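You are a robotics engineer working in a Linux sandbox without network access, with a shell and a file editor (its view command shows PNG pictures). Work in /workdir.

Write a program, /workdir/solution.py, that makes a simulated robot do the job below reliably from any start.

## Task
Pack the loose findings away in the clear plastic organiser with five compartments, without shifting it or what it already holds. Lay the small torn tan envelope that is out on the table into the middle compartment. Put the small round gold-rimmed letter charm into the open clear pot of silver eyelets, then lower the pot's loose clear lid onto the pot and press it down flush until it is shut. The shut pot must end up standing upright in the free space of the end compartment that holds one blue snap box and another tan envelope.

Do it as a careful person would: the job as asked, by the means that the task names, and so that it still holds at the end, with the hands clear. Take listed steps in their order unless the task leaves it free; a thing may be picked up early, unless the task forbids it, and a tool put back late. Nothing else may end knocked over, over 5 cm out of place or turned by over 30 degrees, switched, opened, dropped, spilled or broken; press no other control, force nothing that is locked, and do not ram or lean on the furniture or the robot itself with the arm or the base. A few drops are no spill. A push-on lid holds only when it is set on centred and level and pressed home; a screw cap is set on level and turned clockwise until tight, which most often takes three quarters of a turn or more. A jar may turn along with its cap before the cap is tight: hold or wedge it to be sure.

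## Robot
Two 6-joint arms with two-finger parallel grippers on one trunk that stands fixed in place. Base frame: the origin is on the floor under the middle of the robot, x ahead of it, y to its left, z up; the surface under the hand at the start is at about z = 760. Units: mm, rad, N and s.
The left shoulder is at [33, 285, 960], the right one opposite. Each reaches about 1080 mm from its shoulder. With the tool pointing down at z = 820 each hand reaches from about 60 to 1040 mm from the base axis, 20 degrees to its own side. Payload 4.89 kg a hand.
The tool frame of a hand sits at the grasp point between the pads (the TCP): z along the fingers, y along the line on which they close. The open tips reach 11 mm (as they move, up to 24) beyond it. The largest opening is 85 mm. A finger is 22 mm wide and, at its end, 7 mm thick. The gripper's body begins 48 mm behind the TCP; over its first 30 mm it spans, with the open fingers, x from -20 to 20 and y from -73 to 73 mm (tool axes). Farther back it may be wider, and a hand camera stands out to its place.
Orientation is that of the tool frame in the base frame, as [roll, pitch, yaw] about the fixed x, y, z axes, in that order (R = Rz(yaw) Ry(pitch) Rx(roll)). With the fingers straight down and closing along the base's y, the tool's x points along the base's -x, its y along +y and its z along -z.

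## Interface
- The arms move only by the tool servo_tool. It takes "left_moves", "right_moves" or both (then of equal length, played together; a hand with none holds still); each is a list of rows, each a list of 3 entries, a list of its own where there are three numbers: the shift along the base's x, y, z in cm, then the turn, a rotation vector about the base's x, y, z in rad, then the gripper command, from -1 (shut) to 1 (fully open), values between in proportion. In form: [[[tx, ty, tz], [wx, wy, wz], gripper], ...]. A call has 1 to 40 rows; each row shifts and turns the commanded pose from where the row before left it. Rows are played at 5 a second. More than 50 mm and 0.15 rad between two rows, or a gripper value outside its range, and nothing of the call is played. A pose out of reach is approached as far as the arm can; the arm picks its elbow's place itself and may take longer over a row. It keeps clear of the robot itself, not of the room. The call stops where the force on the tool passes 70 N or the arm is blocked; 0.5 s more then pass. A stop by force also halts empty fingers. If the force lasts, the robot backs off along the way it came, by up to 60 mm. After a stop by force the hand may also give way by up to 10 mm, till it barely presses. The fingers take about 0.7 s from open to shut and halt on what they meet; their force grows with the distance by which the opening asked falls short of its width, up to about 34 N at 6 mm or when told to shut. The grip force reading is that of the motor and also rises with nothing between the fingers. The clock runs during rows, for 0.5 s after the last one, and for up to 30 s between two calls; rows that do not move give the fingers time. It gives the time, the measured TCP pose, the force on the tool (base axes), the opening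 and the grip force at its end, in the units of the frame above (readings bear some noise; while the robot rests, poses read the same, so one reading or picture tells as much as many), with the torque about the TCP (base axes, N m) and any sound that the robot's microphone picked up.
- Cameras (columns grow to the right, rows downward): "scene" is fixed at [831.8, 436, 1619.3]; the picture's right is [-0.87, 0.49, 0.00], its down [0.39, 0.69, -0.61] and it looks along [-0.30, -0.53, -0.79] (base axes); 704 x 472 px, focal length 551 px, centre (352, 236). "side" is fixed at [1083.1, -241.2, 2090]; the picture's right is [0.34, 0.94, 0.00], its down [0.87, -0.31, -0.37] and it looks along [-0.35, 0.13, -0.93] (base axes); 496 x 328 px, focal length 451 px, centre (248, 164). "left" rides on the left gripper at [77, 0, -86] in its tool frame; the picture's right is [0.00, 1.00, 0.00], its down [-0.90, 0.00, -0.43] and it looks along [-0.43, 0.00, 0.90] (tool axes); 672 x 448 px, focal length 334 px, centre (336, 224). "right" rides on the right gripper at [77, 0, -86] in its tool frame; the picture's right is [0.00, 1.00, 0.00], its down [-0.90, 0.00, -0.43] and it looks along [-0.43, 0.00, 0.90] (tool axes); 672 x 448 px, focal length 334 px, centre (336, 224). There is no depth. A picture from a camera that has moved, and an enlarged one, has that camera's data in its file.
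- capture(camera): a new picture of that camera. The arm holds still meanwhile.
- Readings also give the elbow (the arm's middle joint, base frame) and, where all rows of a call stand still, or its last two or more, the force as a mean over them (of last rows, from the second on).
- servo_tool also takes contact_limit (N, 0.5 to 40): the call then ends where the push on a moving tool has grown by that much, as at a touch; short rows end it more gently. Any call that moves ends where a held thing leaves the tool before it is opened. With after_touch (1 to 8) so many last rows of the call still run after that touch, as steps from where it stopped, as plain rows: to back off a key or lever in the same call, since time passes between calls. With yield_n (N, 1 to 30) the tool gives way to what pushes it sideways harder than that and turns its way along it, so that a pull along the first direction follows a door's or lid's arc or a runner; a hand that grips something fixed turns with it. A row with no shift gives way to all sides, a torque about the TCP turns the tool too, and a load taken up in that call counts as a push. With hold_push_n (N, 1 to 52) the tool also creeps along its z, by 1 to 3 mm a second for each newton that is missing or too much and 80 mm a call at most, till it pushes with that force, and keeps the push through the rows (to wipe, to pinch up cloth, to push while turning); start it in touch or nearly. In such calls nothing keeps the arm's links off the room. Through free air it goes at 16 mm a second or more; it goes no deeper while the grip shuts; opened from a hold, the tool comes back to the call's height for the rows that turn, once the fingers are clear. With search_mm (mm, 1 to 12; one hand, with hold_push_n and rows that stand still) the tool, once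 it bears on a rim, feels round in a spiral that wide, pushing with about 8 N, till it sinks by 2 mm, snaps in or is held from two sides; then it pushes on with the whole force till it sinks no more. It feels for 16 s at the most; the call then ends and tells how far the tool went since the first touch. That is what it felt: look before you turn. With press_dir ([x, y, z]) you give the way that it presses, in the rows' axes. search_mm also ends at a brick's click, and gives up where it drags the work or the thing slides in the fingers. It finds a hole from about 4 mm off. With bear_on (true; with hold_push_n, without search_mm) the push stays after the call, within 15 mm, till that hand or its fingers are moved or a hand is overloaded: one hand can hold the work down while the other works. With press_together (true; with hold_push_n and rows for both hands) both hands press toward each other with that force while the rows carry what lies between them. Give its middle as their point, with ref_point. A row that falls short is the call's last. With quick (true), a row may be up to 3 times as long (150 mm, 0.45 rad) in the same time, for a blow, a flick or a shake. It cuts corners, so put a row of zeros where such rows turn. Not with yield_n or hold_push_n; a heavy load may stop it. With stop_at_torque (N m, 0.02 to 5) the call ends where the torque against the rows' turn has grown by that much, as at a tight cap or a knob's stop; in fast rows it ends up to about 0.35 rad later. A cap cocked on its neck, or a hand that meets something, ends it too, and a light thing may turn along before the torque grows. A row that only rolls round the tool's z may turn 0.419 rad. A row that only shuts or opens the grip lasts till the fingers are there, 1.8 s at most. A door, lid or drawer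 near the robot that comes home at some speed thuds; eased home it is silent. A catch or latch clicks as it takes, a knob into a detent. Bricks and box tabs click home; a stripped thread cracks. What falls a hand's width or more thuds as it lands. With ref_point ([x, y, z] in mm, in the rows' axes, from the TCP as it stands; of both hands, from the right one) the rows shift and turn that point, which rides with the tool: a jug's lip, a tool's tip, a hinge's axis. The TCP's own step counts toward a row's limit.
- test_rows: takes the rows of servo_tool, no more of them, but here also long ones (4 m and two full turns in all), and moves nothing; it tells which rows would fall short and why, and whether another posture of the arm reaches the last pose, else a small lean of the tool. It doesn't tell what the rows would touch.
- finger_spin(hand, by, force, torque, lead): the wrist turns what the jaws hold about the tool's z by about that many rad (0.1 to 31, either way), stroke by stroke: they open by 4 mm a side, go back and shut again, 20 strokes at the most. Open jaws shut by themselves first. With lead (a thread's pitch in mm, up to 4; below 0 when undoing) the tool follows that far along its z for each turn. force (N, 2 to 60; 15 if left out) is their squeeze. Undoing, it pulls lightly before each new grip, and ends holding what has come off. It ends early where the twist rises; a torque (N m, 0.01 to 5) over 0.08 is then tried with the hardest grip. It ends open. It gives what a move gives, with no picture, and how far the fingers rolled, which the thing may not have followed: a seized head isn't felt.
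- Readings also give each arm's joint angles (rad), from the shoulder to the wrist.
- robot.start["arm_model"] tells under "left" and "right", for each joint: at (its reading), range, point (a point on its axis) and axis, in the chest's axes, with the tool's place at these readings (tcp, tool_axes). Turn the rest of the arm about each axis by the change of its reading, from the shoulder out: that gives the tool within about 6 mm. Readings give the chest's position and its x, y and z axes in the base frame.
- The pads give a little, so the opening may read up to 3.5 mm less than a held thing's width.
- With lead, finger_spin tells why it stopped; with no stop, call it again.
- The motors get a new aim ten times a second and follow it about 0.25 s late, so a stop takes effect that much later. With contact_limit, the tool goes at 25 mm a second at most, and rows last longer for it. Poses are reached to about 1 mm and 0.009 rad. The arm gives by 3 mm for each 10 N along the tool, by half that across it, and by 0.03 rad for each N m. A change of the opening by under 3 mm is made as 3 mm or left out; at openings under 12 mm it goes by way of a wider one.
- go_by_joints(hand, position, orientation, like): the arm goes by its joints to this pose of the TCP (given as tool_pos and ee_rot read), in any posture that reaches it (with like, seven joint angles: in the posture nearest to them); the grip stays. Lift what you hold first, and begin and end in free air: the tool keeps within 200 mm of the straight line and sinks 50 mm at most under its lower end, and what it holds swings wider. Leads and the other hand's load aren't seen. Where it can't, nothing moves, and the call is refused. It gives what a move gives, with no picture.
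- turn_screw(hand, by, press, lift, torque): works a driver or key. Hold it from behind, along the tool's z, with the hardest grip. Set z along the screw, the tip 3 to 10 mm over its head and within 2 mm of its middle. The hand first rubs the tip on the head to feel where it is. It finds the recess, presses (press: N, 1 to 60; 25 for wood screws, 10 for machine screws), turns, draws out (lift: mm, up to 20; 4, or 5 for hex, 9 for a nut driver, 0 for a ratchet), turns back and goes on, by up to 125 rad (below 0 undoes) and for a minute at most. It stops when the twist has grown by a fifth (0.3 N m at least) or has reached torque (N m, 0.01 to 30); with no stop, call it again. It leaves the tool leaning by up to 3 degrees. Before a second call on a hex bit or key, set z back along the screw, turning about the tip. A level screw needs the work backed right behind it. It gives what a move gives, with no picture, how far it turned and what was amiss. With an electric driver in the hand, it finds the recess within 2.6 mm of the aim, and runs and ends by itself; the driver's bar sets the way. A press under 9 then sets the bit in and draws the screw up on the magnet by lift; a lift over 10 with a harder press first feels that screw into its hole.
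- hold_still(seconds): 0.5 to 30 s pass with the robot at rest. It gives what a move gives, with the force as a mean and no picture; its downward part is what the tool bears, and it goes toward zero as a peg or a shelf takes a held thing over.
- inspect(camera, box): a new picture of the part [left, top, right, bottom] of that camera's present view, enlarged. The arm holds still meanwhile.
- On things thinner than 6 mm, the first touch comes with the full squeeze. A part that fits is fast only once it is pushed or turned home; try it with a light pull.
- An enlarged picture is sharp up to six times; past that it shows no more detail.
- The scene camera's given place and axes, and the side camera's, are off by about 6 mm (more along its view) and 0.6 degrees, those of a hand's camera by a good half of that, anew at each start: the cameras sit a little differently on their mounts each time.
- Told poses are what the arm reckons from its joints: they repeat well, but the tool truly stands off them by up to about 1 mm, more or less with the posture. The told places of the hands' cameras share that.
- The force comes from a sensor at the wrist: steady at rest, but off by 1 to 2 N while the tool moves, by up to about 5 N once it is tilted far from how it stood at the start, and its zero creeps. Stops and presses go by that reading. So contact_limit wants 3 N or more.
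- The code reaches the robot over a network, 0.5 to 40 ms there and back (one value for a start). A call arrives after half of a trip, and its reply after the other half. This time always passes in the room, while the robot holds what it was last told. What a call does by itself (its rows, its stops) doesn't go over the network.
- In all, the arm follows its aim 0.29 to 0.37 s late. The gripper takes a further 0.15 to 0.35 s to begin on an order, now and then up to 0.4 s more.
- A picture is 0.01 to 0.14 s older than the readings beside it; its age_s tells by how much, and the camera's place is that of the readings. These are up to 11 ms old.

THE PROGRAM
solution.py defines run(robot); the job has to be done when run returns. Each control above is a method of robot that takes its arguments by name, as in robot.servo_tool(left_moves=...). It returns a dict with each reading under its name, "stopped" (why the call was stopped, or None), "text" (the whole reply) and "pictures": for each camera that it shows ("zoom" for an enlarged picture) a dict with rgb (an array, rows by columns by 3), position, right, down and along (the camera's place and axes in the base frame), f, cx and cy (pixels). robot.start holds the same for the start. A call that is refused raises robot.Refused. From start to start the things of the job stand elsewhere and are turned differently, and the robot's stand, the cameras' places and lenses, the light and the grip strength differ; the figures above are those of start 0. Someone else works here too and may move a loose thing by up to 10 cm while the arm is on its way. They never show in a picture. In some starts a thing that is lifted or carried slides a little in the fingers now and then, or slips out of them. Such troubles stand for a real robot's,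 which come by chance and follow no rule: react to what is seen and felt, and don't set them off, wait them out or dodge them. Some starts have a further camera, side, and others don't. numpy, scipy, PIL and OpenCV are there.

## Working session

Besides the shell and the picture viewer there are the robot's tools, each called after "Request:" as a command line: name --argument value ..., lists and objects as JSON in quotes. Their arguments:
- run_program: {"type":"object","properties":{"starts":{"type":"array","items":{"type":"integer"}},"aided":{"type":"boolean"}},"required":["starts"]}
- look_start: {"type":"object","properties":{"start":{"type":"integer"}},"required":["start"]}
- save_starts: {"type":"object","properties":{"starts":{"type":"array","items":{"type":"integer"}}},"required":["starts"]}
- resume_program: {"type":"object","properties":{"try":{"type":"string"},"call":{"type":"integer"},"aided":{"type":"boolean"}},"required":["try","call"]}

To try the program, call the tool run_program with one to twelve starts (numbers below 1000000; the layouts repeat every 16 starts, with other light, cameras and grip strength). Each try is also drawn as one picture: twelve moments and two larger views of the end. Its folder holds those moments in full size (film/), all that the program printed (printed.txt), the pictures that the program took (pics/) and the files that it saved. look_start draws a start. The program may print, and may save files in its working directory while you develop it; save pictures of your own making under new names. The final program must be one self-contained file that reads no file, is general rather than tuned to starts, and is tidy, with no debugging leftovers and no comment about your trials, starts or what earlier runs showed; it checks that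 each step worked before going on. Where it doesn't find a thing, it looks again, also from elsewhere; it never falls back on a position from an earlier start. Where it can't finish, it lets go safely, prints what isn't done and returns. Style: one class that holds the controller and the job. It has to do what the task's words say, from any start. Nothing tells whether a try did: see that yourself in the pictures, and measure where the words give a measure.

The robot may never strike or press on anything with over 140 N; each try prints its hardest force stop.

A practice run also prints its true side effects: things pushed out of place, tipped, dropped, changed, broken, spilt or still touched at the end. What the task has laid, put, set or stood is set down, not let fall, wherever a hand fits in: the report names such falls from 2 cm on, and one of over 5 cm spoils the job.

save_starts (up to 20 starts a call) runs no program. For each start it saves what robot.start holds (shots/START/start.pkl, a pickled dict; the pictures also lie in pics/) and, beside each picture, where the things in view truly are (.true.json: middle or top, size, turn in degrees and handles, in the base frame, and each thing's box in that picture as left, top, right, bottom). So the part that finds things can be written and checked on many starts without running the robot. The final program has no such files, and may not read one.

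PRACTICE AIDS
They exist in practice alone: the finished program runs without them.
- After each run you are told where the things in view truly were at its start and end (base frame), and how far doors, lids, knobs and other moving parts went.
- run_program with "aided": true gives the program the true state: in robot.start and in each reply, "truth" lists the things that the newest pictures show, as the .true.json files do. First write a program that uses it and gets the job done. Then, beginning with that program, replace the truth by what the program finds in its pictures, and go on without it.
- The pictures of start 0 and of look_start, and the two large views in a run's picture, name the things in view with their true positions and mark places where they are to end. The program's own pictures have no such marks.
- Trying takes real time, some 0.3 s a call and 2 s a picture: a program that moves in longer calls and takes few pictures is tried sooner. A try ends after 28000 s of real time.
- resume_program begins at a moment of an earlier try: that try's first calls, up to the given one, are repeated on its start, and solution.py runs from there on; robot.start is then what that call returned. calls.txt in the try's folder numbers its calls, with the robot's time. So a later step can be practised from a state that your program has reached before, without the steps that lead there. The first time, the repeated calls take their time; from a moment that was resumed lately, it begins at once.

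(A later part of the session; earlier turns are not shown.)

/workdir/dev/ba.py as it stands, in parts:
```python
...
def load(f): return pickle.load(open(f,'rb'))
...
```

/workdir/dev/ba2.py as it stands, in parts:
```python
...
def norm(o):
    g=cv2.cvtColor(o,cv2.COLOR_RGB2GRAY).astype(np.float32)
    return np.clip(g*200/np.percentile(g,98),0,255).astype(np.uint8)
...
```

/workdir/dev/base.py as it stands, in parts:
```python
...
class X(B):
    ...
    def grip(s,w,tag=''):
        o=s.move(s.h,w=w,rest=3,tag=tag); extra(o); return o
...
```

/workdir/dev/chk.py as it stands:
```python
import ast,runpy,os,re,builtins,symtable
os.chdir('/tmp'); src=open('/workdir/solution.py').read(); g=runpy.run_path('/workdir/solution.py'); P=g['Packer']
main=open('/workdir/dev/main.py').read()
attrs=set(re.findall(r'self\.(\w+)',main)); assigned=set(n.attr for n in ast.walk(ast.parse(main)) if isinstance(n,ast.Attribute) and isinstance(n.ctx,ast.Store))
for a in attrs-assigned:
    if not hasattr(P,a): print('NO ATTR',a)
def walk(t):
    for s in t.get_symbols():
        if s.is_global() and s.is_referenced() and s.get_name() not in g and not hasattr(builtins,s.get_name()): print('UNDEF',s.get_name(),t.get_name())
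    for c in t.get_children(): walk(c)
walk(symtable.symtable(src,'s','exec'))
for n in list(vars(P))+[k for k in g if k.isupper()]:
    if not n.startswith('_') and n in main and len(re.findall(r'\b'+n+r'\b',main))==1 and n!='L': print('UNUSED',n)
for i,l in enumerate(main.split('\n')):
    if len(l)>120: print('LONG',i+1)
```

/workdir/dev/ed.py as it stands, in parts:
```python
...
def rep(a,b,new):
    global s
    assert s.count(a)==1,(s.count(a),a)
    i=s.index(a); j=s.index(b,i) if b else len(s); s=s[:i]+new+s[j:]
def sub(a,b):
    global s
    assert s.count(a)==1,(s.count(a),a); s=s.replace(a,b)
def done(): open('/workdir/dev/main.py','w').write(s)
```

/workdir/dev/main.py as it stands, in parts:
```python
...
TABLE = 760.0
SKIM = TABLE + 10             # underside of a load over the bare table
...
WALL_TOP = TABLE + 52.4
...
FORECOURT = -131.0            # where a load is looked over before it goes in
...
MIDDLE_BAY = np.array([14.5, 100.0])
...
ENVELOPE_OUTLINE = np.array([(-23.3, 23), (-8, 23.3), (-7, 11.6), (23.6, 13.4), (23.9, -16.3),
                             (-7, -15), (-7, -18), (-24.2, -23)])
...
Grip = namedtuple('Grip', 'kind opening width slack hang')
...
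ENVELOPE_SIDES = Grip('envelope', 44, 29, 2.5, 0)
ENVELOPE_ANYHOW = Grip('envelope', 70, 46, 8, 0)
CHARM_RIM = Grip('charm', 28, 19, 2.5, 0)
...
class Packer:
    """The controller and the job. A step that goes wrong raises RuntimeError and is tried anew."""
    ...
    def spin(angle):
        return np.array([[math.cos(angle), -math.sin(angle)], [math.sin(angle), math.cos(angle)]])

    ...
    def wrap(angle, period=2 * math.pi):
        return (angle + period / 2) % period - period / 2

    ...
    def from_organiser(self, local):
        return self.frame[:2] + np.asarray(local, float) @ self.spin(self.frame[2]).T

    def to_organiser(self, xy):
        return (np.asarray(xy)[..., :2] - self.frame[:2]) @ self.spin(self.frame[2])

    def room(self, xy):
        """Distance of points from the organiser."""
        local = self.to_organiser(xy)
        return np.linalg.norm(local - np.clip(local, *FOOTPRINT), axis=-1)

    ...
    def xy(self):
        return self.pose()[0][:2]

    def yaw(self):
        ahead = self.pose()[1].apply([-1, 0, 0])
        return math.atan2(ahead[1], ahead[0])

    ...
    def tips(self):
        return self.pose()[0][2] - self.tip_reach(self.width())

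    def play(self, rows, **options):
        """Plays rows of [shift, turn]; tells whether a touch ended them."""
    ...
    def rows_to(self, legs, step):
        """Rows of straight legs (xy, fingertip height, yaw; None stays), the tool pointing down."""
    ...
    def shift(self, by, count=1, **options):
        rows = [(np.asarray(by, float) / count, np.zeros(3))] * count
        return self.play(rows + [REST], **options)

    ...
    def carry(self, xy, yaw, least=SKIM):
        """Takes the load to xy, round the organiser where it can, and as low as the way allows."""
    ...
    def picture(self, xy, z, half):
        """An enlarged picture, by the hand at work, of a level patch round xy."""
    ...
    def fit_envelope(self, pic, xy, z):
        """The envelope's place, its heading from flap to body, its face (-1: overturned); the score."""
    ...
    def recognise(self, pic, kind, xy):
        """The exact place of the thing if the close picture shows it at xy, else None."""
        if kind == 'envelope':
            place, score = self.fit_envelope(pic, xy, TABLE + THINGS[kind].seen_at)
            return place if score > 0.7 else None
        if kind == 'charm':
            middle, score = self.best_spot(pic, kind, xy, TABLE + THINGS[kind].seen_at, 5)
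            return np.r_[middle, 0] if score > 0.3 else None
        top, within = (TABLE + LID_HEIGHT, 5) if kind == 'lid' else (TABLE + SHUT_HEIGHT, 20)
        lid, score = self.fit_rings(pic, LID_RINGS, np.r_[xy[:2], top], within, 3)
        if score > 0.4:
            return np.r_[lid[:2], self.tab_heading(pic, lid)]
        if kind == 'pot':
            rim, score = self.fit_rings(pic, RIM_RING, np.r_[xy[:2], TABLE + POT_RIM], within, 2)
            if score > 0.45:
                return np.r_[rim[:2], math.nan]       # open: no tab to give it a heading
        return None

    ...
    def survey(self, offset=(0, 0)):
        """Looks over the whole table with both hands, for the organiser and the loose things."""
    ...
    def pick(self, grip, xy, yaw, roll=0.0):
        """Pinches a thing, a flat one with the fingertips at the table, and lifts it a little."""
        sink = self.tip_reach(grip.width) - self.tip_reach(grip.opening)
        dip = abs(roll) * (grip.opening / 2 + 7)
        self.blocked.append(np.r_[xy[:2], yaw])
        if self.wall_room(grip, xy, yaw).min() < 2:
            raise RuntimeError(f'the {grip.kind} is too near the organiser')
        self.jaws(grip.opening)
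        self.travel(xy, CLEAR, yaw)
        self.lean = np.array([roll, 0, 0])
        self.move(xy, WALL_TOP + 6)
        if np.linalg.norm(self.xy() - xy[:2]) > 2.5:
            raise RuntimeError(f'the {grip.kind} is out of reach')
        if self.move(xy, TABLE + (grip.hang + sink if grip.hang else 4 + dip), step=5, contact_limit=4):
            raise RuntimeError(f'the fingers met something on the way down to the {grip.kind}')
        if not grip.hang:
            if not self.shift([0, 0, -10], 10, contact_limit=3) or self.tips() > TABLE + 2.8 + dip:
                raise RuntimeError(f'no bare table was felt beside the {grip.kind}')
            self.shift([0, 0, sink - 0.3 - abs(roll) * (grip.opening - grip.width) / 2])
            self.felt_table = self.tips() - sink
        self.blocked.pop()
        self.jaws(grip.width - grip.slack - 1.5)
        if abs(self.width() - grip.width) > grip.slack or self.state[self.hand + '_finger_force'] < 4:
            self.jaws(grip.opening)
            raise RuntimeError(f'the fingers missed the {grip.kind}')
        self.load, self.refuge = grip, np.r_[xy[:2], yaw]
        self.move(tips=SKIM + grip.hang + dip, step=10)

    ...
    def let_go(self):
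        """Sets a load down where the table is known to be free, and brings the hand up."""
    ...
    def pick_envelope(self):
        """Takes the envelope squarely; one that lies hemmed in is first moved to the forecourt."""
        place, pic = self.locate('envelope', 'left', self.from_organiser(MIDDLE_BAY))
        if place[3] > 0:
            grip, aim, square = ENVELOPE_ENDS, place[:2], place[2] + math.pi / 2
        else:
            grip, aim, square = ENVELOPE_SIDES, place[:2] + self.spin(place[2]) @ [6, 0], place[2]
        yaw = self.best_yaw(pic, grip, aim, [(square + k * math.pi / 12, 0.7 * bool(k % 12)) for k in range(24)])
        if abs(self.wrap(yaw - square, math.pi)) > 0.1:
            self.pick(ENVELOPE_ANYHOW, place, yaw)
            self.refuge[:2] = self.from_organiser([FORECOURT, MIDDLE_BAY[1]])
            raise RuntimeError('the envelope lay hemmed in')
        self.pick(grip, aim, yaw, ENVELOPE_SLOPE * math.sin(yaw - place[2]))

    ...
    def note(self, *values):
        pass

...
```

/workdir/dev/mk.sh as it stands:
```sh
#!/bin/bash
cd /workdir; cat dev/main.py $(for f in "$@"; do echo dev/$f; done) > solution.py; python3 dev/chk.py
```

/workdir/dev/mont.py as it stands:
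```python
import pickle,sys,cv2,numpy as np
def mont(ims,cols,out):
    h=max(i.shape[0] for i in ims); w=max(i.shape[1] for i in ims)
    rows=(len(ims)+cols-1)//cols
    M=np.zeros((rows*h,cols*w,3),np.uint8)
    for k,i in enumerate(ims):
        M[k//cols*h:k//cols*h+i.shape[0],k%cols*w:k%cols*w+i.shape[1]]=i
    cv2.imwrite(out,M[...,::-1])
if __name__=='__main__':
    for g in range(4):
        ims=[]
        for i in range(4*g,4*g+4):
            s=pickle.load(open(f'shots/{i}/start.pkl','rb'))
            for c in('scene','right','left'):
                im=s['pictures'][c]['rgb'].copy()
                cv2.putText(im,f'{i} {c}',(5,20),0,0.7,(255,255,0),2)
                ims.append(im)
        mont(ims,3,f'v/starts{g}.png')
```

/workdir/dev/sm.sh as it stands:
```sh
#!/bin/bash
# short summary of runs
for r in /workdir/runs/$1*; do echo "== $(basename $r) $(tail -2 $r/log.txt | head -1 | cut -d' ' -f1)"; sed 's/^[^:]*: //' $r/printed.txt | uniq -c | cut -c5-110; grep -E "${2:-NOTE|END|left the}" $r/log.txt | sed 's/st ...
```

Request:
run_program --starts '[2,5,7,10,11,12]' --aided true

```text
start 2: the program ran to its end; ended at 303 s after 187 calls; force stops 0; side effects: torn envelope was let fall 4 cm into its place; picture: runs/034_start2/film.png
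truly, at the start (base frame, mm): torn envelope middle [482.0, 39.0, 765.0], turned 165.0 degrees; organiser third bay top [748.0, 49.0, 762.0], turned -90.0 degrees; letter charm middle [437.0, -176.0, 761.0], turned 97.0 degrees; eyelet pot middle [415.0, -224.0, 773.0], turned 90.0 degrees; organiser fifth bay top [748.0, -59.0, 762.0], turned -90.0 degrees; eyelet dish middle [750.0, -480.0, 772.0], turned -90.0 degrees; brass button middle [686.0, 175.0, 774.0], turned -70.0 degrees; navy button middle [687.0, 161.0, 774.0], turned -70.0 degrees; gem jar lid middle [679.0, 103.0, 782.0], turned -90.0 degrees; green button middle [699.0, 182.0, 774.0], turned -70.0 degrees; purple gem jar middle [692.0, 103.0, 782.0], turned -90.0 degrees; maroon button middle [710.0, 182.0, 774.0], turned -70.0 degrees; setting mat middle [730.0, -285.0, 761.0], turned -88.0 degrees; cream button middle [711.0, 162.0, 774.0], turned -70.0 degrees; brad box middle [699.0, 162.0, 767.0], turned -90.0 degrees; black button middle [721.0, 182.0, 773.0], turned -70.0 degrees
truly, at the end (base frame, mm): torn envelope middle [721.0, 47.0, 769.0], turned 92.0 degrees; organiser third bay top [748.0, 49.0, 762.0], turned -90.0 degrees; letter charm middle [691.0, -59.0, 776.0], turned 112.0 degrees; eyelet pot middle [695.0, -59.0, 775.0], turned 87.0 degrees; organiser fifth bay top [748.0, -59.0, 762.0], turned -90.0 degrees
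truly, parts that move: press lever turns from -48 (shut) to 1 (open) degrees: -48 at the start, -48 to -48 on the way, -48 at the end; yellow setter grip slides from 0 (shut) to 40 (open) mm: -0 at the start, -0 to -0 on the way, -0 at the end; organiser lid turns from 0 (shut) to 144 (open) degrees: 144.1 at the start, 144.1 to 144.2 on the way, 144.2 at the end; red setter grip slides from 0 (shut) to 40 (open) mm: -0 at the start, -0 to -0 on the way, -0 at the end; teal setter grip slides from 0 (shut) to 40 (open) mm: -0 at the start, -0 to -0 on the way, -0 at the end
lay the envelope into the middle compartment: the envelope slipped out of the fingers
lay the envelope into the middle compartment: the envelope slipped out of the fingers
All is packed.

start 5: the program ran to its end; ended at 368 s after 233 calls; force stops 0; side effects: torn envelope was let fall 5 cm into its place; picture: runs/034_start5/film.png
truly, at the start (base frame, mm): torn envelope middle [508.0, -14.0, 765.0], turned -141.0 degrees; organiser third bay top [798.0, 49.0, 762.0], turned -90.0 degrees; letter charm middle [483.0, -156.0, 761.0], turned 131.0 degrees; eyelet pot middle [656.0, -310.0, 773.0], turned 14.0 degrees; organiser fifth bay top [798.0, -59.0, 762.0], turned -90.0 degrees; eyelet pot lid middle [603.0, -30.0, 762.0], turned -90.0 degrees; gem jar lid middle [729.0, 103.0, 782.0], turned -90.0 degrees; purple gem jar middle [742.0, 103.0, 782.0], turned -90.0 degrees; topaz gem jar middle [762.0, 103.0, 782.0], turned -90.0 degrees; brass button middle [736.0, 175.0, 774.0], turned -70.0 degrees; gold star snap box middle [757.0, -5.0, 773.0], turned -91.0 degrees; ribbon slide middle [757.0, 48.0, 763.0], turned -90.0 degrees; green button middle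 [749.0, 182.0, 774.0], turned -70.0 degrees; brad box middle [749.0, 162.0, 767.0], turned -90.0 degrees; cream button middle [761.0, 162.0, 774.0], turned -70.0 degrees; amber gem jar middle [782.0, 103.0, 782.0], turned -90.0 degrees
truly, at the end (base frame, mm): torn envelope middle [785.0, 47.0, 769.0], turned -77.0 degrees; organiser third bay top [798.0, 49.0, 762.0], turned -90.0 degrees; letter charm middle [742.0, -61.0, 776.0], turned 118.0 degrees; eyelet pot middle [746.0, -61.0, 775.0], turned -1.0 degrees; organiser fifth bay top [798.0, -59.0, 762.0], turned -90.0 degrees
truly, parts that move: yellow setter grip slides from 0 (shut) to 40 (open) mm: -0 at the start, -0 to -0 on the way, -0 at the end; organiser lid turns from 0 (shut) to 144 (open) degrees: 144.1 at the start, 144.1 to 144.2 on the way, 144.2 at the end; red setter grip slides from 0 (shut) to 40 (open) mm: -0 at the start, -0 to -0 on the way, -0 at the end; teal setter grip slides from 0 (shut) to 40 (open) mm: -0 at the start, -0 to -0 on the way, -0 at the end
lay the envelope into the middle compartment: the envelope slipped out of the fingers
lay the envelope into the middle compartment: the envelope slipped out of the fingers
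put the charm into the pot: the fingers missed the charm
put the charm into the pot: the charm slipped out of the fingers
All is packed.

start 7: the program ran to its end; ended at 304 s after 193 calls; force stops 0; side effects: none; picture: runs/034_start7/film.png
truly, at the start (base frame, mm): torn envelope middle [661.0, 336.0, 765.0], turned -26.0 degrees; organiser third bay top [798.0, 99.0, 762.0], turned -90.0 degrees; letter charm middle [639.0, -279.0, 761.0], turned -29.0 degrees; eyelet pot middle [452.0, 35.0, 773.0], turned -31.0 degrees; organiser fifth bay top [798.0, -9.0, 762.0], turned -90.0 degrees; brass button middle [736.0, 225.0, 774.0], turned -70.0 degrees; navy button middle [737.0, 211.0, 774.0], turned -70.0 degrees; gem jar lid middle [729.0, 153.0, 782.0], turned -90.0 degrees; green button middle [749.0, 232.0, 774.0], turned -70.0 degrees; purple gem jar middle [742.0, 153.0, 782.0], turned -90.0 degrees; maroon button middle [760.0, 231.0, 774.0], turned -70.0 degrees; cream button middle [761.0, 212.0, 774.0], turned -70.0 degrees; brad box middle [750.0, 212.0, 767.0], turned -90.0 degrees; black button middle [771.0, 231.0, 773.0], turned -70.0 degrees; topaz gem jar middle [762.0, 153.0, 782.0], turned -90.0 degrees; amber gem jar middle [782.0, 153.0, 782.0], turned -90.0 degrees
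truly, at the end (base frame, mm): torn envelope middle [785.0, 97.0, 769.0], turned -89.0 degrees; organiser third bay top [798.0, 99.0, 762.0], turned -90.0 degrees; letter charm middle [744.0, -8.0, 776.0], turned -14.0 degrees; eyelet pot middle [746.0, -9.0, 775.0], turned -31.0 degrees; organiser fifth bay top [798.0, -9.0, 762.0], turned -90.0 degrees
truly, parts that move: yellow setter grip slides from 0 (shut) to 40 (open) mm: -0 at the start, -0 to -0 on the way, -0 at the end; teal setter grip slides from 0 (shut) to 40 (open) mm: -0 at the start, -0 to -0 on the way, -0 at the end; red setter grip slides from 0 (shut) to 40 (open) mm: -0 at the start, -0 to -0 on the way, -0 at the end; organiser lid turns from 0 (shut) to 144 (open) degrees: 144.1 at the start, 144.1 to 144.1 on the way, 144.1 at the end; press lever turns from -48 (shut) to 1 (open) degrees: -48 at the start, -48 to -48 on the way, -48 at the end
lay the envelope into the middle compartment: the fingers missed the envelope
All is packed.

start 10: the program ran to its end; ended at 357 s after 221 calls; force stops 0; side effects: none; picture: runs/034_start10/film.png
truly, at the start (base frame, mm): torn envelope middle [600.0, 350.0, 765.0], turned -121.0 degrees; organiser third bay top [848.0, 99.0, 762.0], turned -90.0 degrees; letter charm middle [815.0, -83.0, 761.0], turned -112.0 degrees; eyelet pot middle [589.0, -313.0, 773.0], turned -18.0 degrees; organiser fifth bay top [848.0, -9.0, 762.0], turned -90.0 degrees; gem jar lid middle [779.0, 153.0, 782.0], turned -90.0 degrees; eyelet pot lid middle [653.0, 20.0, 762.0], turned -90.0 degrees; purple gem jar middle [792.0, 153.0, 782.0], turned -90.0 degrees; brass button middle [786.0, 225.0, 774.0], turned -70.0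 degrees; topaz gem jar middle [812.0, 153.0, 782.0], turned -90.0 degrees; brad box middle [800.0, 212.0, 767.0], turned -90.0 degrees; cream button middle [811.0, 212.0, 774.0], turned -70.0 degrees; maroon button middle [810.0, 231.0, 774.0], turned -70.0 degrees; amber gem jar middle [832.0, 153.0, 782.0], turned -90.0 degrees; ribbon slide middle [807.0, 98.0, 763.0], turned -90.0 degrees; black button middle [821.0, 231.0, 773.0], turned -70.0 degrees
truly, at the end (base frame, mm): torn envelope middle [836.0, 99.0, 769.0], turned -89.0 degrees; organiser third bay top [848.0, 99.0, 762.0], turned -90.0 degrees; letter charm middle [793.0, -7.0, 776.0], turned -106.0 degrees; eyelet pot middle [796.0, -9.0, 775.0], turned -21.0 degrees; organiser fifth bay top [848.0, -9.0, 762.0], turned -90.0 degrees
truly, parts that move: teal setter grip slides from 0 (shut) to 40 (open) mm: -0 at the start, -0 to -0 on the way, -0 at the end; yellow setter grip slides from 0 (shut) to 40 (open) mm: -0 at the start, -0 to -0 on the way, -0 at the end; press lever turns from -48 (shut) to 1 (open) degrees: -48 at the start, -48 to -48 on the way, -48 at the end; bead scale tare button slides from 0 (shut) to 2 (open) mm: -0 at the start, -0 to -0 on the way, -0 at the end; organiser lid turns from 0 (shut) to 144 (open) degrees: 144.1 at the start, 144.1 to 144.1 on the way, 144.1 at the end
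shut the pot: the lid lay askew on the pot
All is packed.

start 11: the program ran to its end; ended at 1224 s after 744 calls; force stops 0; side effects: none; picture: runs/034_start11/film.png
truly, at the start (base frame, mm): torn envelope middle [460.0, 310.0, 765.0], turned 64.0 degrees; organiser third bay top [798.0, 149.0, 762.0], turned -90.0 degrees; letter charm middle [687.0, 39.0, 761.0], turned 151.0 degrees; eyelet pot middle [478.0, 116.0, 773.0], turned 30.0 degrees; organiser fifth bay top [798.0, 41.0, 762.0], turned -90.0 degrees; eyelet pot lid middle [603.0, 70.0, 762.0], turned -90.0 degrees; setting mat middle [780.0, -185.0, 761.0], turned -89.0 degrees; pewter flower snap box middle [805.0, 38.0, 773.0], turned -90.0 degrees; gold star snap box middle [757.0, 95.0, 773.0], turned -91.0 degrees; brass button middle [736.0, 275.0, 774.0], turned -70.0 degrees; navy button middle [737.0, 261.0, 774.0], turned -70.0 degrees; gem jar lid middle [729.0, 203.0, 782.0], turned -90.0 degrees; green button middle [749.0, 282.0, 774.0], turned -70.0 degrees; moonstone envelope middle [849.0, 39.0, 777.0], turned -90.0 degrees; maroon button middle [760.0, 281.0, 774.0], turned -70.0 degrees; purple gem jar middle [742.0, 203.0, 782.0], turned -90.0 degrees
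truly, at the end (base frame, mm): torn envelope middle [449.0, 305.0, 765.0], turned 104.0 degrees; organiser third bay top [798.0, 149.0, 762.0], turned -90.0 degrees; letter charm middle [744.0, 38.0, 775.0], turned 153.0 degrees; eyelet pot middle [746.0, 40.0, 775.0], turned 26.0 degrees; organiser fifth bay top [798.0, 41.0, 762.0], turned -90.0 degrees
truly, parts that move: teal setter grip slides from 0 (shut) to 40 (open) mm: -0 at the start, -0 to -0 on the way, -0 at the end; yellow setter grip slides from 0 (shut) to 40 (open) mm: -0 at the start, -0 to -0 on the way, -0 at the end; organiser lid turns from 0 (shut) to 144 (open) degrees: 144.1 at the start, 144.1 to 144.1 on the way, 144.1 at the end; red setter grip slides from 0 (shut) to 40 (open) mm: -0 at the start, -0 to -0 on the way, -0 at the end; press lever turns from -48 (shut) to 1 (open) degrees: -48 at the start, -48 to -48 on the way, -48 at the end
lay the envelope into the middle compartment: the fingers missed the envelope
lay the envelope into the middle compartment: the fingers missed the envelope
lay the envelope into the middle compartment: the envelope is nowhere to be seen
lay the envelope into the middle compartment: the envelope is nowhere to be seen
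lay the envelope into the middle compartment: the envelope is nowhere to be seen
lay the envelope into the middle compartment: the envelope is nowhere to be seen
lay the envelope into the middle compartment: the envelope is nowhere to be seen
lay the envelope into the middle compartment: the envelope is nowhere to be seen
lay the envelope into the middle compartment: the envelope is nowhere to be seen
lay the envelope into the middle compartment: the envelope is nowhere to be seen
lay the envelope into the middle compartment: the envelope is nowhere to be seen
lay the envelope into the middle compartment: the envelope is nowhere to be seen
Not done: lay the envelope into the middle compartment

start 12: the program ran to its end; ended at 286 s after 178 calls; force stops 0; side effects: none; picture: runs/034_start12/film.png
truly, at the start (base frame, mm): torn envelope middle [570.0, 227.0, 765.0], turned -16.0 degrees; organiser third bay top [798.0, 99.0, 762.0], turned -90.0 degrees; letter charm middle [545.0, 11.0, 761.0], turned 77.0 degrees; eyelet pot middle [506.0, 113.0, 773.0], turned -39.0 degrees; organiser fifth bay top [798.0, -9.0, 762.0], turned -90.0 degrees; setting mat middle [780.0, -235.0, 761.0], turned -89.0 degrees; press lever middle [851.0, 590.0, 902.0], turned to -48.0 degrees (shut -48.0, open 1.0); eyelet pot lid middle [603.0, 20.0, 762.0], turned -90.0 degrees; pewter flower snap box middle [805.0, -12.0, 773.0], turned -90.0 degrees; gold star snap box middle [757.0, 45.0, 773.0], turned -91.0 degrees; moonstone envelope middle [849.0, -11.0, 777.0], turned -90.0 degrees; bronze flower snap box middle [833.0, 45.0, 773.0], turned -90.0 degrees; black star snap box middle [863.0, 45.0, 790.0], turned -90.0 degrees; brass button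 middle [736.0, 225.0, 774.0], turned -70.0 degrees; maroon button middle [760.0, 231.0, 774.0], turned -70.0 degrees; tan leather blank middle [935.0, -175.0, 761.0], turned -77.0 degrees
truly, at the end (base frame, mm): torn envelope middle [786.0, 98.0, 769.0], turned -89.0 degrees; organiser third bay top [798.0, 99.0, 762.0], turned -90.0 degrees; letter charm middle [748.0, -6.0, 776.0], turned 84.0 degrees; eyelet pot middle [747.0, -9.0, 775.0], turned -38.0 degrees; organiser fifth bay top [798.0, -9.0, 762.0], turned -90.0 degrees
truly, parts that move: press lever turns from -48 (shut) to 1 (open) degrees: -48 at the start, -48 to -48 on the way, -48 at the end; yellow setter grip slides from 0 (shut) to 40 (open) mm: -0 at the start, -0 to -0 on the way, -0 at the end; teal setter grip slides from 0 (shut) to 40 (open) mm: -0 at the start, -0 to -0 on the way, -0 at the end; red setter grip slides from 0 (shut) to 40 (open) mm: -0 at the start, -0 to -0 on the way, -0 at the end; organiser lid turns from 0 (shut) to 144 (open) degrees: 144.1 at the start, 144.1 to 144.1 on the way, 144.1 at the end
All is packed.
```

```bash
cd /workdir && dev/sm.sh 034 'NOTE|END|left the|TEXT' | grep -v nowhere | cut -c1-170; sed -n 670,682p dev/main.py
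```

```text
== 034_start10 352s
  1 the lid lay askew on the pot
  1 All is packed.
87s NOTE aside -2.04 46.88 1.60 1.57 0.82 TRUE [-2.90 -1.69 2.01] 1
305s TEXT [592.60 -313.70] 787.86 heard: snap
352s TEXT [851.90 30.50] 868.29 right hand out of reach, approached as far as the arm can: row 16 (row 16: joint 3 at its end (1 is at the shoulder); short by 13.0 mm and
END envelope [-12, 108, 7] t0; charm [-55, 2, 14] t5; pot [-52, 0, 13] t0; lid [-49, 0, 26] t0
== 034_start11 1209s
  2 the fingers missed the envelope
  1 lay the envelope into the middle compartment
172s TEXT [883.30 -63.10] 931.21 right hand out of reach, approached as far as the arm can: row 12 (row 12: joint 3 at its end (1 is at the shoulder); short by 43.0 mm an
173s TEXT [887.50 -66.30] 928.41 right hand out of reach, approached as far as the arm can: row 1 (row 1: joint 3 at its end (1 is at the shoulder); short by 31.0 mm and 
261s TEXT [927.80 -153.60] 886.21 right hand out of reach, approached as far as the arm can: row 18 (row 18: joint 3 at its end (1 is at the shoulder); short by 12.0 mm a
262s TEXT [928.30 -153.40] 884.91 right hand out of reach, approached as far as the arm can: row 1 (row 1: joint 3 at its end (1 is at the shoulder); short by 38.0 mm and
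423s TEXT [928.90 -149.70] 881.51 right hand out of reach, approached as far as the arm can: row 19 (row 19: joint 3 at its end (1 is at the shoulder); short by 45.0 mm a
424s TEXT [929.30 -149.50] 880.61 right hand out of reach, approached as far as the arm can: row 1 (row 1: joint 3 at its end (1 is at the shoulder); short by 36.0 mm and
610s TEXT [928.70 -152.00] 885.41 right hand out of reach, approached as far as the arm can: row 18 (row 18: joint 3 at its end (1 is at the shoulder); short by 10.0 mm a
611s TEXT [929.50 -151.20] 884.21 right hand out of reach, approached as far as the arm can: row 1 (row 1: joint 3 at its end (1 is at the shoulder); short by 37.0 mm and
713s TEXT [928.00 -154.10] 885.01 right hand out of reach, approached as far as the arm can: row 18 (row 18: joint 3 at its end (1 is at the shoulder); short by 9.0 mm an
714s TEXT [929.20 -153.70] 884.21 right hand out of reach, approached as far as the arm can: row 1 (row 1: joint 3 at its end (1 is at the shoulder); short by 38.0 mm and
816s TEXT [928.70 -150.80] 884.41 right hand out of reach, approached as far as the arm can: row 18 (row 18: joint 3 at its end (1 is at the shoulder); short by 6.0 mm an
817s TEXT [929.50 -150.80] 883.71 right hand out of reach, approached as far as the arm can: row 1 (row 1: joint 3 at its end (1 is at the shoulder); short by 37.0 mm and
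916s TEXT [928.70 -153.50] 885.21 right hand out of reach, approached as far as the arm can: row 18 (row 18: joint 3 at its end (1 is at the shoulder); short by 9.0 mm an
917s TEXT [929.30 -153.70] 884.51 right hand out of reach, approached as far as the arm can: row 1 (row 1: joint 3 at its end (1 is at the shoulder); short by 38.0 mm and
1016s TEXT [928.60 -151.00] 884.91 right hand out of reach, approached as far as the arm can: row 18 (row 18: joint 3 at its end (1 is at the shoulder); short by 9.0 mm a
1017s TEXT [929.40 -151.40] 884.41 right hand out of reach, approached as far as the arm can: row 1 (row 1: joint 3 at its end (1 is at the shoulder); short by 37.0 mm an
1170s TEXT [482.30 116.70] 787.96 heard: snap
END envelope [-349, 264, 3] t0; charm [-54, -3, 13] t9; pot [-52, -1, 13] t0; lid [-49, -2, 26] t0
== 034_start12 272s
  1 All is packed.
89s NOTE aside -1.88 45.94 -1.61 -1.57 0.73 TRUE [3.41 1.68 2.51] 0
232s TEXT [511.70 112.90] 788.46 heard: snap
END envelope [-12, 107, 7] t0; charm [-50, 3, 14] t6; pot [-51, 0, 13] t0; MOVED black star snap box [-1, 0, 0]; lid [-48, -1, 26] t0; MOVED moonstone envelope [0, 1, 0];
== 034_start2 288s
  2 the envelope slipped out of the fingers
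  1 All is packed.
84s TEXT [483.60 38.30] 770.83 row 2 (left hand)
107s NOTE aside 1.44 47.38 1.64 -1.57 0.78 TRUE [-2.90 -1.40 1.14] 2
110s TEXT [734.70 47.30] 813.29 row 10 (left hand)
247s TEXT [418.90 -223.40] 787.76 heard: snap
END envelope [-27, 106, 7] t4; charm [-57, 0, 14] t5; pot [-53, 0, 13] t0; lid [-50, 0, 26] t0
== 034_start5 354s
  2 the envelope slipped out of the fingers
  1 the fingers missed the charm
  1 the charm slipped out of the fingers
  1 All is packed.
89s TEXT [525.90 -5.60] 798.00 row 4 (left hand)
114s NOTE aside -0.54 46.88 1.61 1.56 0.83 TRUE [-0.38 -2.40 2.41] 0
117s TEXT [784.40 49.80] 808.00 row 10 (left hand)
225s TEXT [593.50 -278.90] 769.93 row 6 (right hand)
314s TEXT [659.60 -309.80] 787.46 heard: snap
END envelope [-13, 106, 7] t0; charm [-56, -2, 14] t4; pot [-52, -2, 13] t0; lid [-49, -2, 26] t0
== 034_start7 290s
  1 the fingers missed the envelope
  1 All is packed.
107s NOTE aside -0.41 45.93 -1.61 -1.57 0.75 TRUE [1.30 1.50 2.65] 2
251s TEXT [456.90 37.20] 788.46 heard: snap
END envelope [-13, 106, 7] t0; charm [-54, 1, 14] t3; pot [-52, 0, 13] t0; lid [-50, -1, 26] t0
            walls = np.maximum(8 - self.wall_room(grip, place, yaw), 0).sum()
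            tried = sum(np.linalg.norm(old[:2] - place[:2]) < 10 and abs(self.wrap(old[2] - yaw, math.pi)) < 0.15
                        for old in self.blocked)
            return extra + 0.05 * abs(yaw) + 3 * under + walls + tried

        options = [(self.wrap(yaw), extra) for yaw, extra in options]
        return min((option for option in options if abs(option[0]) <= MAX_YAW), key=cost)[0]

    def pick(self, grip, xy, yaw, roll=0.0):
        """Pinches a thing, a flat one with the fingertips at the table, and lifts it a little."""
        sink = self.tip_reach(grip.width) - self.tip_reach(grip.opening)
        dip = abs(roll) * (grip.opening / 2 + 7)
        self.blocked.append(np.r_[xy[:2], yaw])
```

```bash
cd /workdir && cat dev/lg.sh; sed -n 1,60p runs/034_start2/log.txt | awk '{t=$1+0; if (t>=70 && t<=125) print}' | cut -c1-220; echo; awk '{t=$1+0; if (t>=75 && t<=125) print}' runs/034_start5/log.txt | cut -c1-220; echo;  awk '{t=$1+0; if (t>=60 && t<=175) print}' runs/034_start11/log.txt | cut -c1-200
```

```text
#!/bin/bash
# lg.sh run from to [extra-exclude]
awk -v a=$2 -v b=$3 '$1+0>=a && $1+0<=b' /workdir/runs/$1/log.txt | grep -vE "${4:-spot_organiser|best_spot|fit_rings}" | cut -c1-135
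72s jaws 60 -> None [532.00 37.80] 837.85 w 60.30 0.00 F 0.20 
80s shift 10 -> True [483.50 38.60] 763.35 w 60.30 0.20 F 0.50 
81s shift -> False [483.60 38.60] 765.35 w 60.30 0.20 F 0.20 
83s jaws 42.00 -> None [483.60 38.30] 763.98 w 44.40 6.10 F 5.30 
84s TEXT [483.60 38.30] 770.83 stopped in row 2 (left hand): the held thing left the tool; the commanded pose is now the measured one
84s pick RAISED RuntimeError('the envelope slipped out of the fingers')
87s best_spot envelope [483.60 38.30] 765.00 50 -> ([483.37 36.77] 0.91)
87s fit_envelope [483.37 36.77] 765.00 -> ([482.37 39.27 1.29 1.00] 0.93)
87s locate envelope left [734.82 48.54] -> ([482.37 39.27 1.29 1.00] .)
87s best_yaw envelope [482.37 39.27] -> -0.28
90s jaws 60 -> None [532.10 38.50] 848.08 w 60.00 0.00 F 0.20 
98s shift 10 -> True [482.40 39.30] 763.18 w 60.00 0.10 F 1.10 
99s shift -> False [482.60 39.30] 765.38 w 60.00 0.10 F -0.10 
102s jaws 42.00 -> None [482.40 39.20] 763.31 w 45.90 8.50 F 3.90 
103s pick envelope [482.37 39.27] -0.28 -0.09 -> None
107s carry envelope [590.40 49.10] 769.86
107s fit_envelope [590.40 49.10] 772.86 -> ([589.40 51.60 0.070 1.00] 0.78)
107s NOTE aside 1.44 47.38 1.64 -1.57 0.78 TRUE [-2.90 -1.40 1.14] 2
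110s TEXT [734.70 47.30] 813.29 stopped in row 10 (left hand): the held thing left the tool; the commanded pose is now the measured one
113s best_spot envelope [734.82 48.54] 770.00 45 -> ([720.41 44.35] 0.94)
113s fit_envelope [720.41 44.35] 770.00 -> ([721.41 45.85 0.000 1.00] 0.92)
113s envelope_in_bay -> True
122s jaws 85 -> None [419.80 -449.70] 1090.57 w 85.20 0.10 F 0.00 

83s shift 10 -> True [508.90 -14.10] 763.20 w 60.50 0.30 F 0.50 
84s shift -> False [508.80 -13.90] 765.00 w 60.50 0.10 F 0.00 
86s jaws 42.00 -> None [508.70 -13.80] 762.59 w 46.40 10.60 F 0.90 
88s pick envelope [508.73 -13.93] 0.66 -0.09 -> None
89s TEXT [525.90 -5.60] 798.00 stopped in row 4 (left hand): the held thing left the tool; the commanded pose is now the measured one
93s best_spot envelope [525.90 -5.60] 765.00 50 -> ([511.94 -16.07] 0.91)
94s best_spot envelope [511.94 -16.07] 765.00 25 -> ([511.39 -16.31] 0.91)
94s fit_envelope [511.39 -16.31] 765.00 -> ([509.39 -16.31 2.23 1.00] 0.93)
94s locate envelope left [784.08 48.94] -> ([509.39 -16.31 2.23 1.00] .)
94s best_yaw envelope [509.39 -16.31] -> 0.66
97s jaws 60 -> None [562.40 -15.80] 848.60 w 60.50 0.10 F 0.10 
106s shift 10 -> True [508.90 -16.60] 763.20 w 60.50 0.40 F 1.10 
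107s shift -> False [508.90 -16.70] 765.30 w 60.50 0.00 F -0.30 
109s jaws 42.00 -> None [508.90 -16.70] 762.69 w 46.40 10.30 F 0.20 
110s pick envelope [509.39 -16.31] 0.66 -0.09 -> None
114s carry envelope [638.60 48.40] 797.59
114s fit_envelope [638.60 48.40] 800.59 -> ([639.60 47.40 -3.11 1.00] 0.83)
114s NOTE aside -0.54 46.88 1.61 1.56 0.83 TRUE [-0.38 -2.40 2.41] 0
117s TEXT [784.40 49.80] 808.00 stopped in row 10 (left hand): the held thing left the tool; the commanded pose is now the measured one

63s best_spot envelope [462.40 308.10] 765.00 50 -> ([460.00 306.76] 0.89)
63s fit_envelope [460.00 306.76] 765.00 -> ([460.50 308.26 -0.49 1.00] 0.85)
67s best_spot envelope [460.50 308.26 -0.49 1.00] 765.00 50 -> ([459.97 306.96] 0.89)
67s fit_envelope [459.97 306.96] 765.00 -> ([460.47 308.46 -0.49 1.00] 0.84)
67s locate envelope left [785.30 151.90] -> ([460.47 308.46 -0.49 1.00] .)
67s best_yaw envelope [460.47 308.46] -> -0.23
69s jaws 70 -> None [509.60 309.10] 839.56 w 70.40 0.10 F 0.20 
77s shift 10 -> True [461.10 307.20] 759.96 w 70.40 0.10 F 0.50 
78s shift -> False [461.20 307.30] 764.86 w 70.40 0.20 F -0.20 
79s jaws 36.50 -> None [460.90 306.50] 759.95 w 36.70 1.30 F 5.70 
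82s jaws 70 -> None [460.80 306.60] 766.86 w 70.40 0.20 F -0.10 
82s pick RAISED RuntimeError('the fingers missed the envelope')
84s best_spot envelope [460.47 308.46] 765.00 50 -> ([457.74 303.75] 0.85)
84s fit_envelope [457.74 303.75] 765.00 -> ([456.24 306.25 -0.17 1.00] 0.78)
84s locate envelope left [784.60 149.11] -> ([456.24 306.25 -0.17 1.00] .)
84s best_yaw envelope [456.24 306.25] -> 0.09
86s jaws 70 -> None [510.10 308.40] 844.26 w 70.40 0.00 F 0.40 
93s shift 10 -> True [456.20 306.00] 760.06 w 70.40 0.60 F 0.50 
94s shift -> False [456.20 305.90] 765.26 w 70.40 0.10 F -0.20 
96s jaws 36.50 -> None [456.30 306.50] 759.85 w 36.70 1.10 F 3.90 
98s jaws 70 -> None [456.40 306.40] 766.76 w 70.40 0.20 F -0.20 
98s pick RAISED RuntimeError('the fingers missed the envelope')
101s best_spot envelope [456.24 306.25] 765.00 50 -> ([452.30 302.54] 0.85)
101s fit_envelope [452.30 302.54] 765.00 -> ([449.80 303.54 0.24 1.00] 0.68)
103s best_spot envelope [536.24 306.25] 765.00 50 -> ([496.39 306.25] 0.00)
105s best_spot envelope [496.24 375.53] 765.00 50 -> ([458.94 366.10] 0.00)
106s best_spot envelope [416.24 375.53] 765.00 50 -> ([410.08 417.94] 0.08)
107s best_spot envelope [376.24 306.25] 765.00 50 -> ([399.91 347.55] 0.11)
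108s best_spot envelope [416.24 236.96] 765.00 50 -> ([408.85 220.78] 0.02)
110s best_spot envelope [496.24 236.96] 765.00 50 -> ([460.94 230.83] 0.00)
126s survey -> None [769.80 49.16 -0.003] (envelope ([920.90 -126.30] [457.40 302.40])) (charm ([686.80 38.30] [727.90 -522.30])) (lid ([600.20 72.00])) (pot ([481.40 114.40] [726.90 -517.30] [799.90 
139s jaws 85 -> None [420.00 -450.40] 1089.71 w 85.30 0.00 F 0.10 
143s spot_organiser -> (0.54 [765.77 53.10 -0.003])
168s calibrate -> None right [-3.55 0.64 0.21 -0.001 0.002 -0.005] [769.00 48.89 -0.004]
172s TEXT [883.30 -63.10] 931.21 right hand out of reach, approached as far as the arm can: row 12 (row 12: joint 3 at its end (1 is at the shoulder); short by 43.0 mm and 0.0 rad)
172s best_spot envelope [920.90 -126.30] 765.00 50 -> ([947.28 -121.03] 0.90)
173s TEXT [887.50 -66.30] 928.41 right hand out of reach, approached as far as the arm can: row 1 (row 1: joint 3 at its end (1 is at the shoulder); short by 31.0 mm and 0.0 rad)
173s best_spot envelope [947.28 -121.03] 765.00 25 -> ([947.21 -121.34] 0.90)
173s fit_envelope [947.21 -121.34] 765.00 -> ([946.21 -120.34 0.21 1.00] 0.57)
```

```bash
cd /workdir && ls runs/034_start11/pics | grep png | sed -n 14,32p | tr '\n' ' '; cat dev/show.py | head -20; cat dev/x0.py
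```

```text
018_zoom.png 023_zoom.png 026_zoom.png 028_zoom.png 031_zoom.png 034_zoom.png 036_zoom.png 039_zoom.png 041_zoom.png 044_zoom.png 045_zoom.png 047_zoom.png 048_zoom.png 062_zoom.png 063_zoom.png 077_zoom.png 078_zoom.png 080_zoom.png 082_zoom.png import sys,pickle,cv2,numpy as np
sys.path.insert(0,'dev')
from mont import mont
# usage: show.py out cols scale files...
out,cols,sc=sys.argv[1],int(sys.argv[2]),float(sys.argv[3])
ims=[]
for f in sys.argv[4:]:
    im=pickle.load(open(f,'rb'))['rgb'] if f.endswith('.pkl') else cv2.imread(f)[...,::-1]
    im=cv2.resize(np.ascontiguousarray(im),None,fx=sc,fy=sc,interpolation=cv2.INTER_AREA if sc<1 else cv2.INTER_CUBIC)
    cv2.putText(im,'/'.join(f.split('/')[-3:])[-34:].replace('pics/',''),(3,12),0,0.4,(255,255,0),1)
    ims.append(im)
mont(ims,cols,out)

def X(robot,hand='right',opening=46,load='lid'):
    p=Packer.__new__(Packer); p.robot=robot; p.state=robot.start; p.hand=hand; p.opening={hand:opening}; p.load=load
    p.lean={hand:Rotation.identity()}; p.snapped=False; p.places={}
    return p
def tr(p,*names):
    o=p.robot.capture(camera=p.hand)
    return {t['name']:(t.get('centre'),t.get('tilt')) for t in o.get('truth',[]) if any(n in t['name'] for n in names)}
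def txt(p): return ' | '.join(l for l in p.state['text'].split('\n') if not l.startswith(('left_','right_','chest','clock')))[:230]
```

```bash
cd /workdir && python3 dev/show.py /tmp/m.png 2 0.7 runs/034_start11/pics/{045,047,048,062,063,078}_zoom.png
```

```text
(no output)
```

View /tmp/m.png

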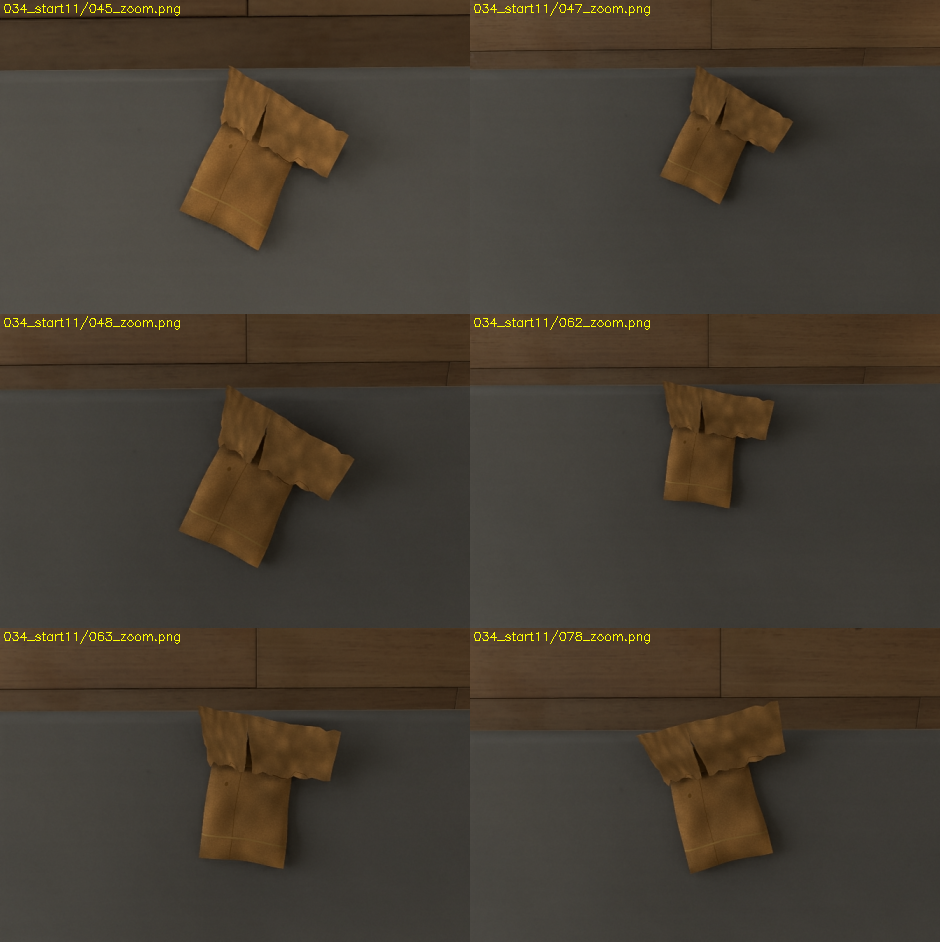

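```bash
cd /workdir && grep -h "fit_envelope.* 765.00 ->" runs/0{2,3}*/log.txt | sed 's/.*\] \([0-9.-]*\))$/\1/' | sort | uniq -c | tr -s ' \n' ' '; echo; grep -h "fit_envelope.* 765.00 ->" runs/0{2,3}*/log.txt | awk '{s=$NF+0; if (s<0.75) print $3,$4,$NF}' | sort | awk 'NR%3==0' | tr '\n' ';' | cut -c1-700
python3 - <<'E'
import json,glob
for s in range(16):
    T={}
    for f in glob.glob(f'/workdir/shots/{s}/pics/*.true.json'):
        d=json.load(open(f)); d=d if isinstance(d,list) else d.get('things',d)
        for t in d: T[t['name']]=t
    O=T['organiser fifth bay']['top']
    g=lambda n:[round(a-b) for a,b in zip((T[n].get('centre') or T[n].get('middle'))[:2],O)] if n in T else None
    print(s,O[:2],'env',g('torn envelope'),T['torn envelope'].get('turn',T['torn envelope'].get('yaw')),'charm',g('letter charm'),'pot',g('eyelet pot'))
E
```

```text
 7 0.44 14 0.45 2 0.56 8 0.57 2 0.66 26 0.67 2 0.68 1 0.78 1 0.84 1 0.85 6 0.89 7 0.90 5 0.91 17 0.92 32 0.93 12 0.94 11 0.95 
[452.31 302.25] 0.67);[452.43 302.08] 0.67);[452.44 302.11] 0.67);[452.49 302.25] 0.67);[452.51 302.21] 0.67);[452.55 302.15] 0.67);[452.62 302.09] 0.67);[452.66 301.93] 0.67);[452.71 302.02] 0.67);[452.88 302.03] 0.67);[739.86 614.79] 0.44);[739.93 614.50] 0.44);[740.10 614.63] 0.45);[740.17 614.71] 0.45);[740.21 614.47] 0.45);[740.31 614.61] 0.45);[740.69 513.79] 0.44);[947.51 -122.51] 0.57);[947.69 -220.70] 0.56);[947.84 -122.67] 0.57);
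0 [848.0, -59.0] env [-208, 266] -179.0 charm [-183, -357] pot [-197, -50]
1 [798.0, -9.0] env [-309, 121] -169.0 charm [-340, -342] pot [-129, -32]
2 [748.0, -59.0] env [-266, 98] 165.0 charm [-311, -117] pot [-333, -165]
3 [798.0, 41.0] env [-113, 299] -30.0 charm [-208, -273] pot [-300, 0]
4 [748.0, -9.0] env [-205, 207] -150.0 charm [-138, -107] pot [-213, -327]
5 [798.0, -59.0] env [-290, 45] -141.0 charm [-315, -97] pot [-142, -251]
6 [798.0, -59.0] env [-287, 46] 55.0 charm [-258, -99] pot [-290, -157]
7 [798.0, -9.0] env [-137, 345] -26.0 charm [-159, -270] pot [-346, 44]
8 [848.0, -9.0] env [-319, 217] 44.0 charm [-330, -337] pot [-344, -10]
9 [748.0, -59.0] env [-272, 347] 126.0 charm [-78, -367] pot [-304, -196]
10 [848.0, -9.0] env [-248, 359] -121.0 charm [-33, -74] pot [-259, -304]
11 [798.0, 41.0] env [-338, 269] 64.0 charm [-111, -2] pot [-320, 75]
12 [798.0, -9.0] env [-228, 236] -16.0 charm [-253, 20] pot [-292, 122]
13 [798.0, -9.0] env [-322, -2] 38.0 charm [-185, -305] pot [-308, -177]
14 [798.0, -9.0] env [-83, 340] -165.0 charm [-177, -163] pot [-313, -251]
15 [748.0, -9.0] env [-204, 108] 133.0 charm [-250, -350] pot [-335, -102]
```

```bash
cd /workdir && cat dev/ed.py
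python3 - <<'E'
import sys; sys.path.insert(0,'dev')
from ed import *
rep("""            return place if score > 0.7 else None
""","""            expected = kind in self.places and np.linalg.norm(place[:2] - self.places[kind][:2]) < 40
            return place if score > (0.55 if expected else 0.7) else None
""")
rep("3 * under + walls + tried","3 * under + walls + 2 * tried")
rep("0.7 * bool(k % 12)","1.7 * bool(k % 12)")
rep("Grip('envelope', 70, 46, 8, 0)","Grip('envelope', 70, 41, 11, 0)")
rep("""            if not self.shift([0, 0, -10], 10, contact_limit=3) or self.tips() > TABLE + 2.8 + dip:
                raise RuntimeError(f'no bare table was felt beside the {grip.kind}')
            self.shift([0, 0, sink - 0.3 - abs(roll) * (grip.opening - grip.width) / 2])
""","""            if not self.shift([0, 0, -15], 15, contact_limit=3) or self.tips() > TABLE + 2.8 + dip:
                raise RuntimeError(f'no bare table was felt beside the {grip.kind}')
            overhang = max(TABLE + dip - 1 - self.tips(), 0)      # of the lower finger, at the table's edge
            self.shift([0, 0, overhang + sink - 0.3 - abs(roll) * (grip.opening - grip.width) / 2])
""")
done()
E
cat > dev/x1.py <<'E'

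def run(robot):
    p=Packer(robot); p.survey(); n=0
    for k in range(3):
        try:
            p.let_go(); p.pick_envelope()
            yaws = [p.wrap(p.frame[2] + turn) for turn in (math.pi / 2, -math.pi / 2)]
            fc=p.from_organiser([FORECOURT, MIDDLE_BAY[1]])
            p.carry(fc, min(yaws, key=lambda yaw: abs(yaw - p.yaw())))
            z = p.tips() + 3
            held, score = p.fit_envelope(p.picture(p.xy(), z, 44), p.xy(), z)
            outline = held[:2] + ENVELOPE_OUTLINE * [1, held[3]] @ p.spin(held[2]).T
            across = p.to_organiser(outline)[:, 1] - p.to_organiser(p.xy())[1]
            aside = (across.min() + across.max()) / 2
            aim = p.from_organiser(MIDDLE_BAY - [0, aside]); p.note('aside',aside)
            while n<6:
                p.play(p.rows_to([(None, WALL_TOP + 7, None), (aim, None, None), (None, WALL_TOP - 4, None)], 30))
                p.play(p.rows_to([(None, WALL_TOP + 7, None), (fc, None, None), (None, SKIM+3, None)], 30))
                n+=1; p.note('round',n)
            break
        except RuntimeError as e:
            print(n,e,p.xy().round(),round(p.tips()))
            if p.room(p.xy())<20: break
    print('rounds',n)
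E
dev/mk.sh dbg.py x1.py
```

```text
s=open('/workdir/dev/main.py').read()
def rep(a,b,new):
    global s
    assert s.count(a)==1,(s.count(a),a)
    i=s.index(a); j=s.index(b,i) if b else len(s); s=s[:i]+new+s[j:]
def sub(a,b):
    global s
    assert s.count(a)==1,(s.count(a),a); s=s.replace(a,b)
def done(): open('/workdir/dev/main.py','w').write(s)Traceback (most recent call last):
  File "<stdin>", line 3, in <module>
TypeError: rep() missing 1 required positional argument: 'new'
```

```bash
cd /workdir && python3 - <<'E'
import sys; sys.path.insert(0,'dev')
from ed import *
sub("""            return place if score > 0.7 else None
""","""            expected = kind in self.places and np.linalg.norm(place[:2] - self.places[kind][:2]) < 40
            return place if score > (0.55 if expected else 0.7) else None
""")
sub("3 * under + walls + tried","3 * under + walls + 2 * tried")
sub("0.7 * bool(k % 12)","1.7 * bool(k % 12)")
sub("Grip('envelope', 70, 46, 8, 0)","Grip('envelope', 70, 41, 11, 0)")
sub("""            if not self.shift([0, 0, -10], 10, contact_limit=3) or self.tips() > TABLE + 2.8 + dip:
                raise RuntimeError(f'no bare table was felt beside the {grip.kind}')
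            self.shift([0, 0, sink - 0.3 - abs(roll) * (grip.opening - grip.width) / 2])
""","""            if not self.shift([0, 0, -15], 15, contact_limit=3) or self.tips() > TABLE + 2.8 + dip:
                raise RuntimeError(f'no bare table was felt beside the {grip.kind}')
            overhang = max(TABLE + dip - 1 - self.tips(), 0)      # of the lower finger, at the table's edge
            self.shift([0, 0, overhang + sink - 0.3 - abs(roll) * (grip.opening - grip.width) / 2])
""")
done()
E
dev/mk.sh dbg.py x1.py
```

```text
(no output)
```

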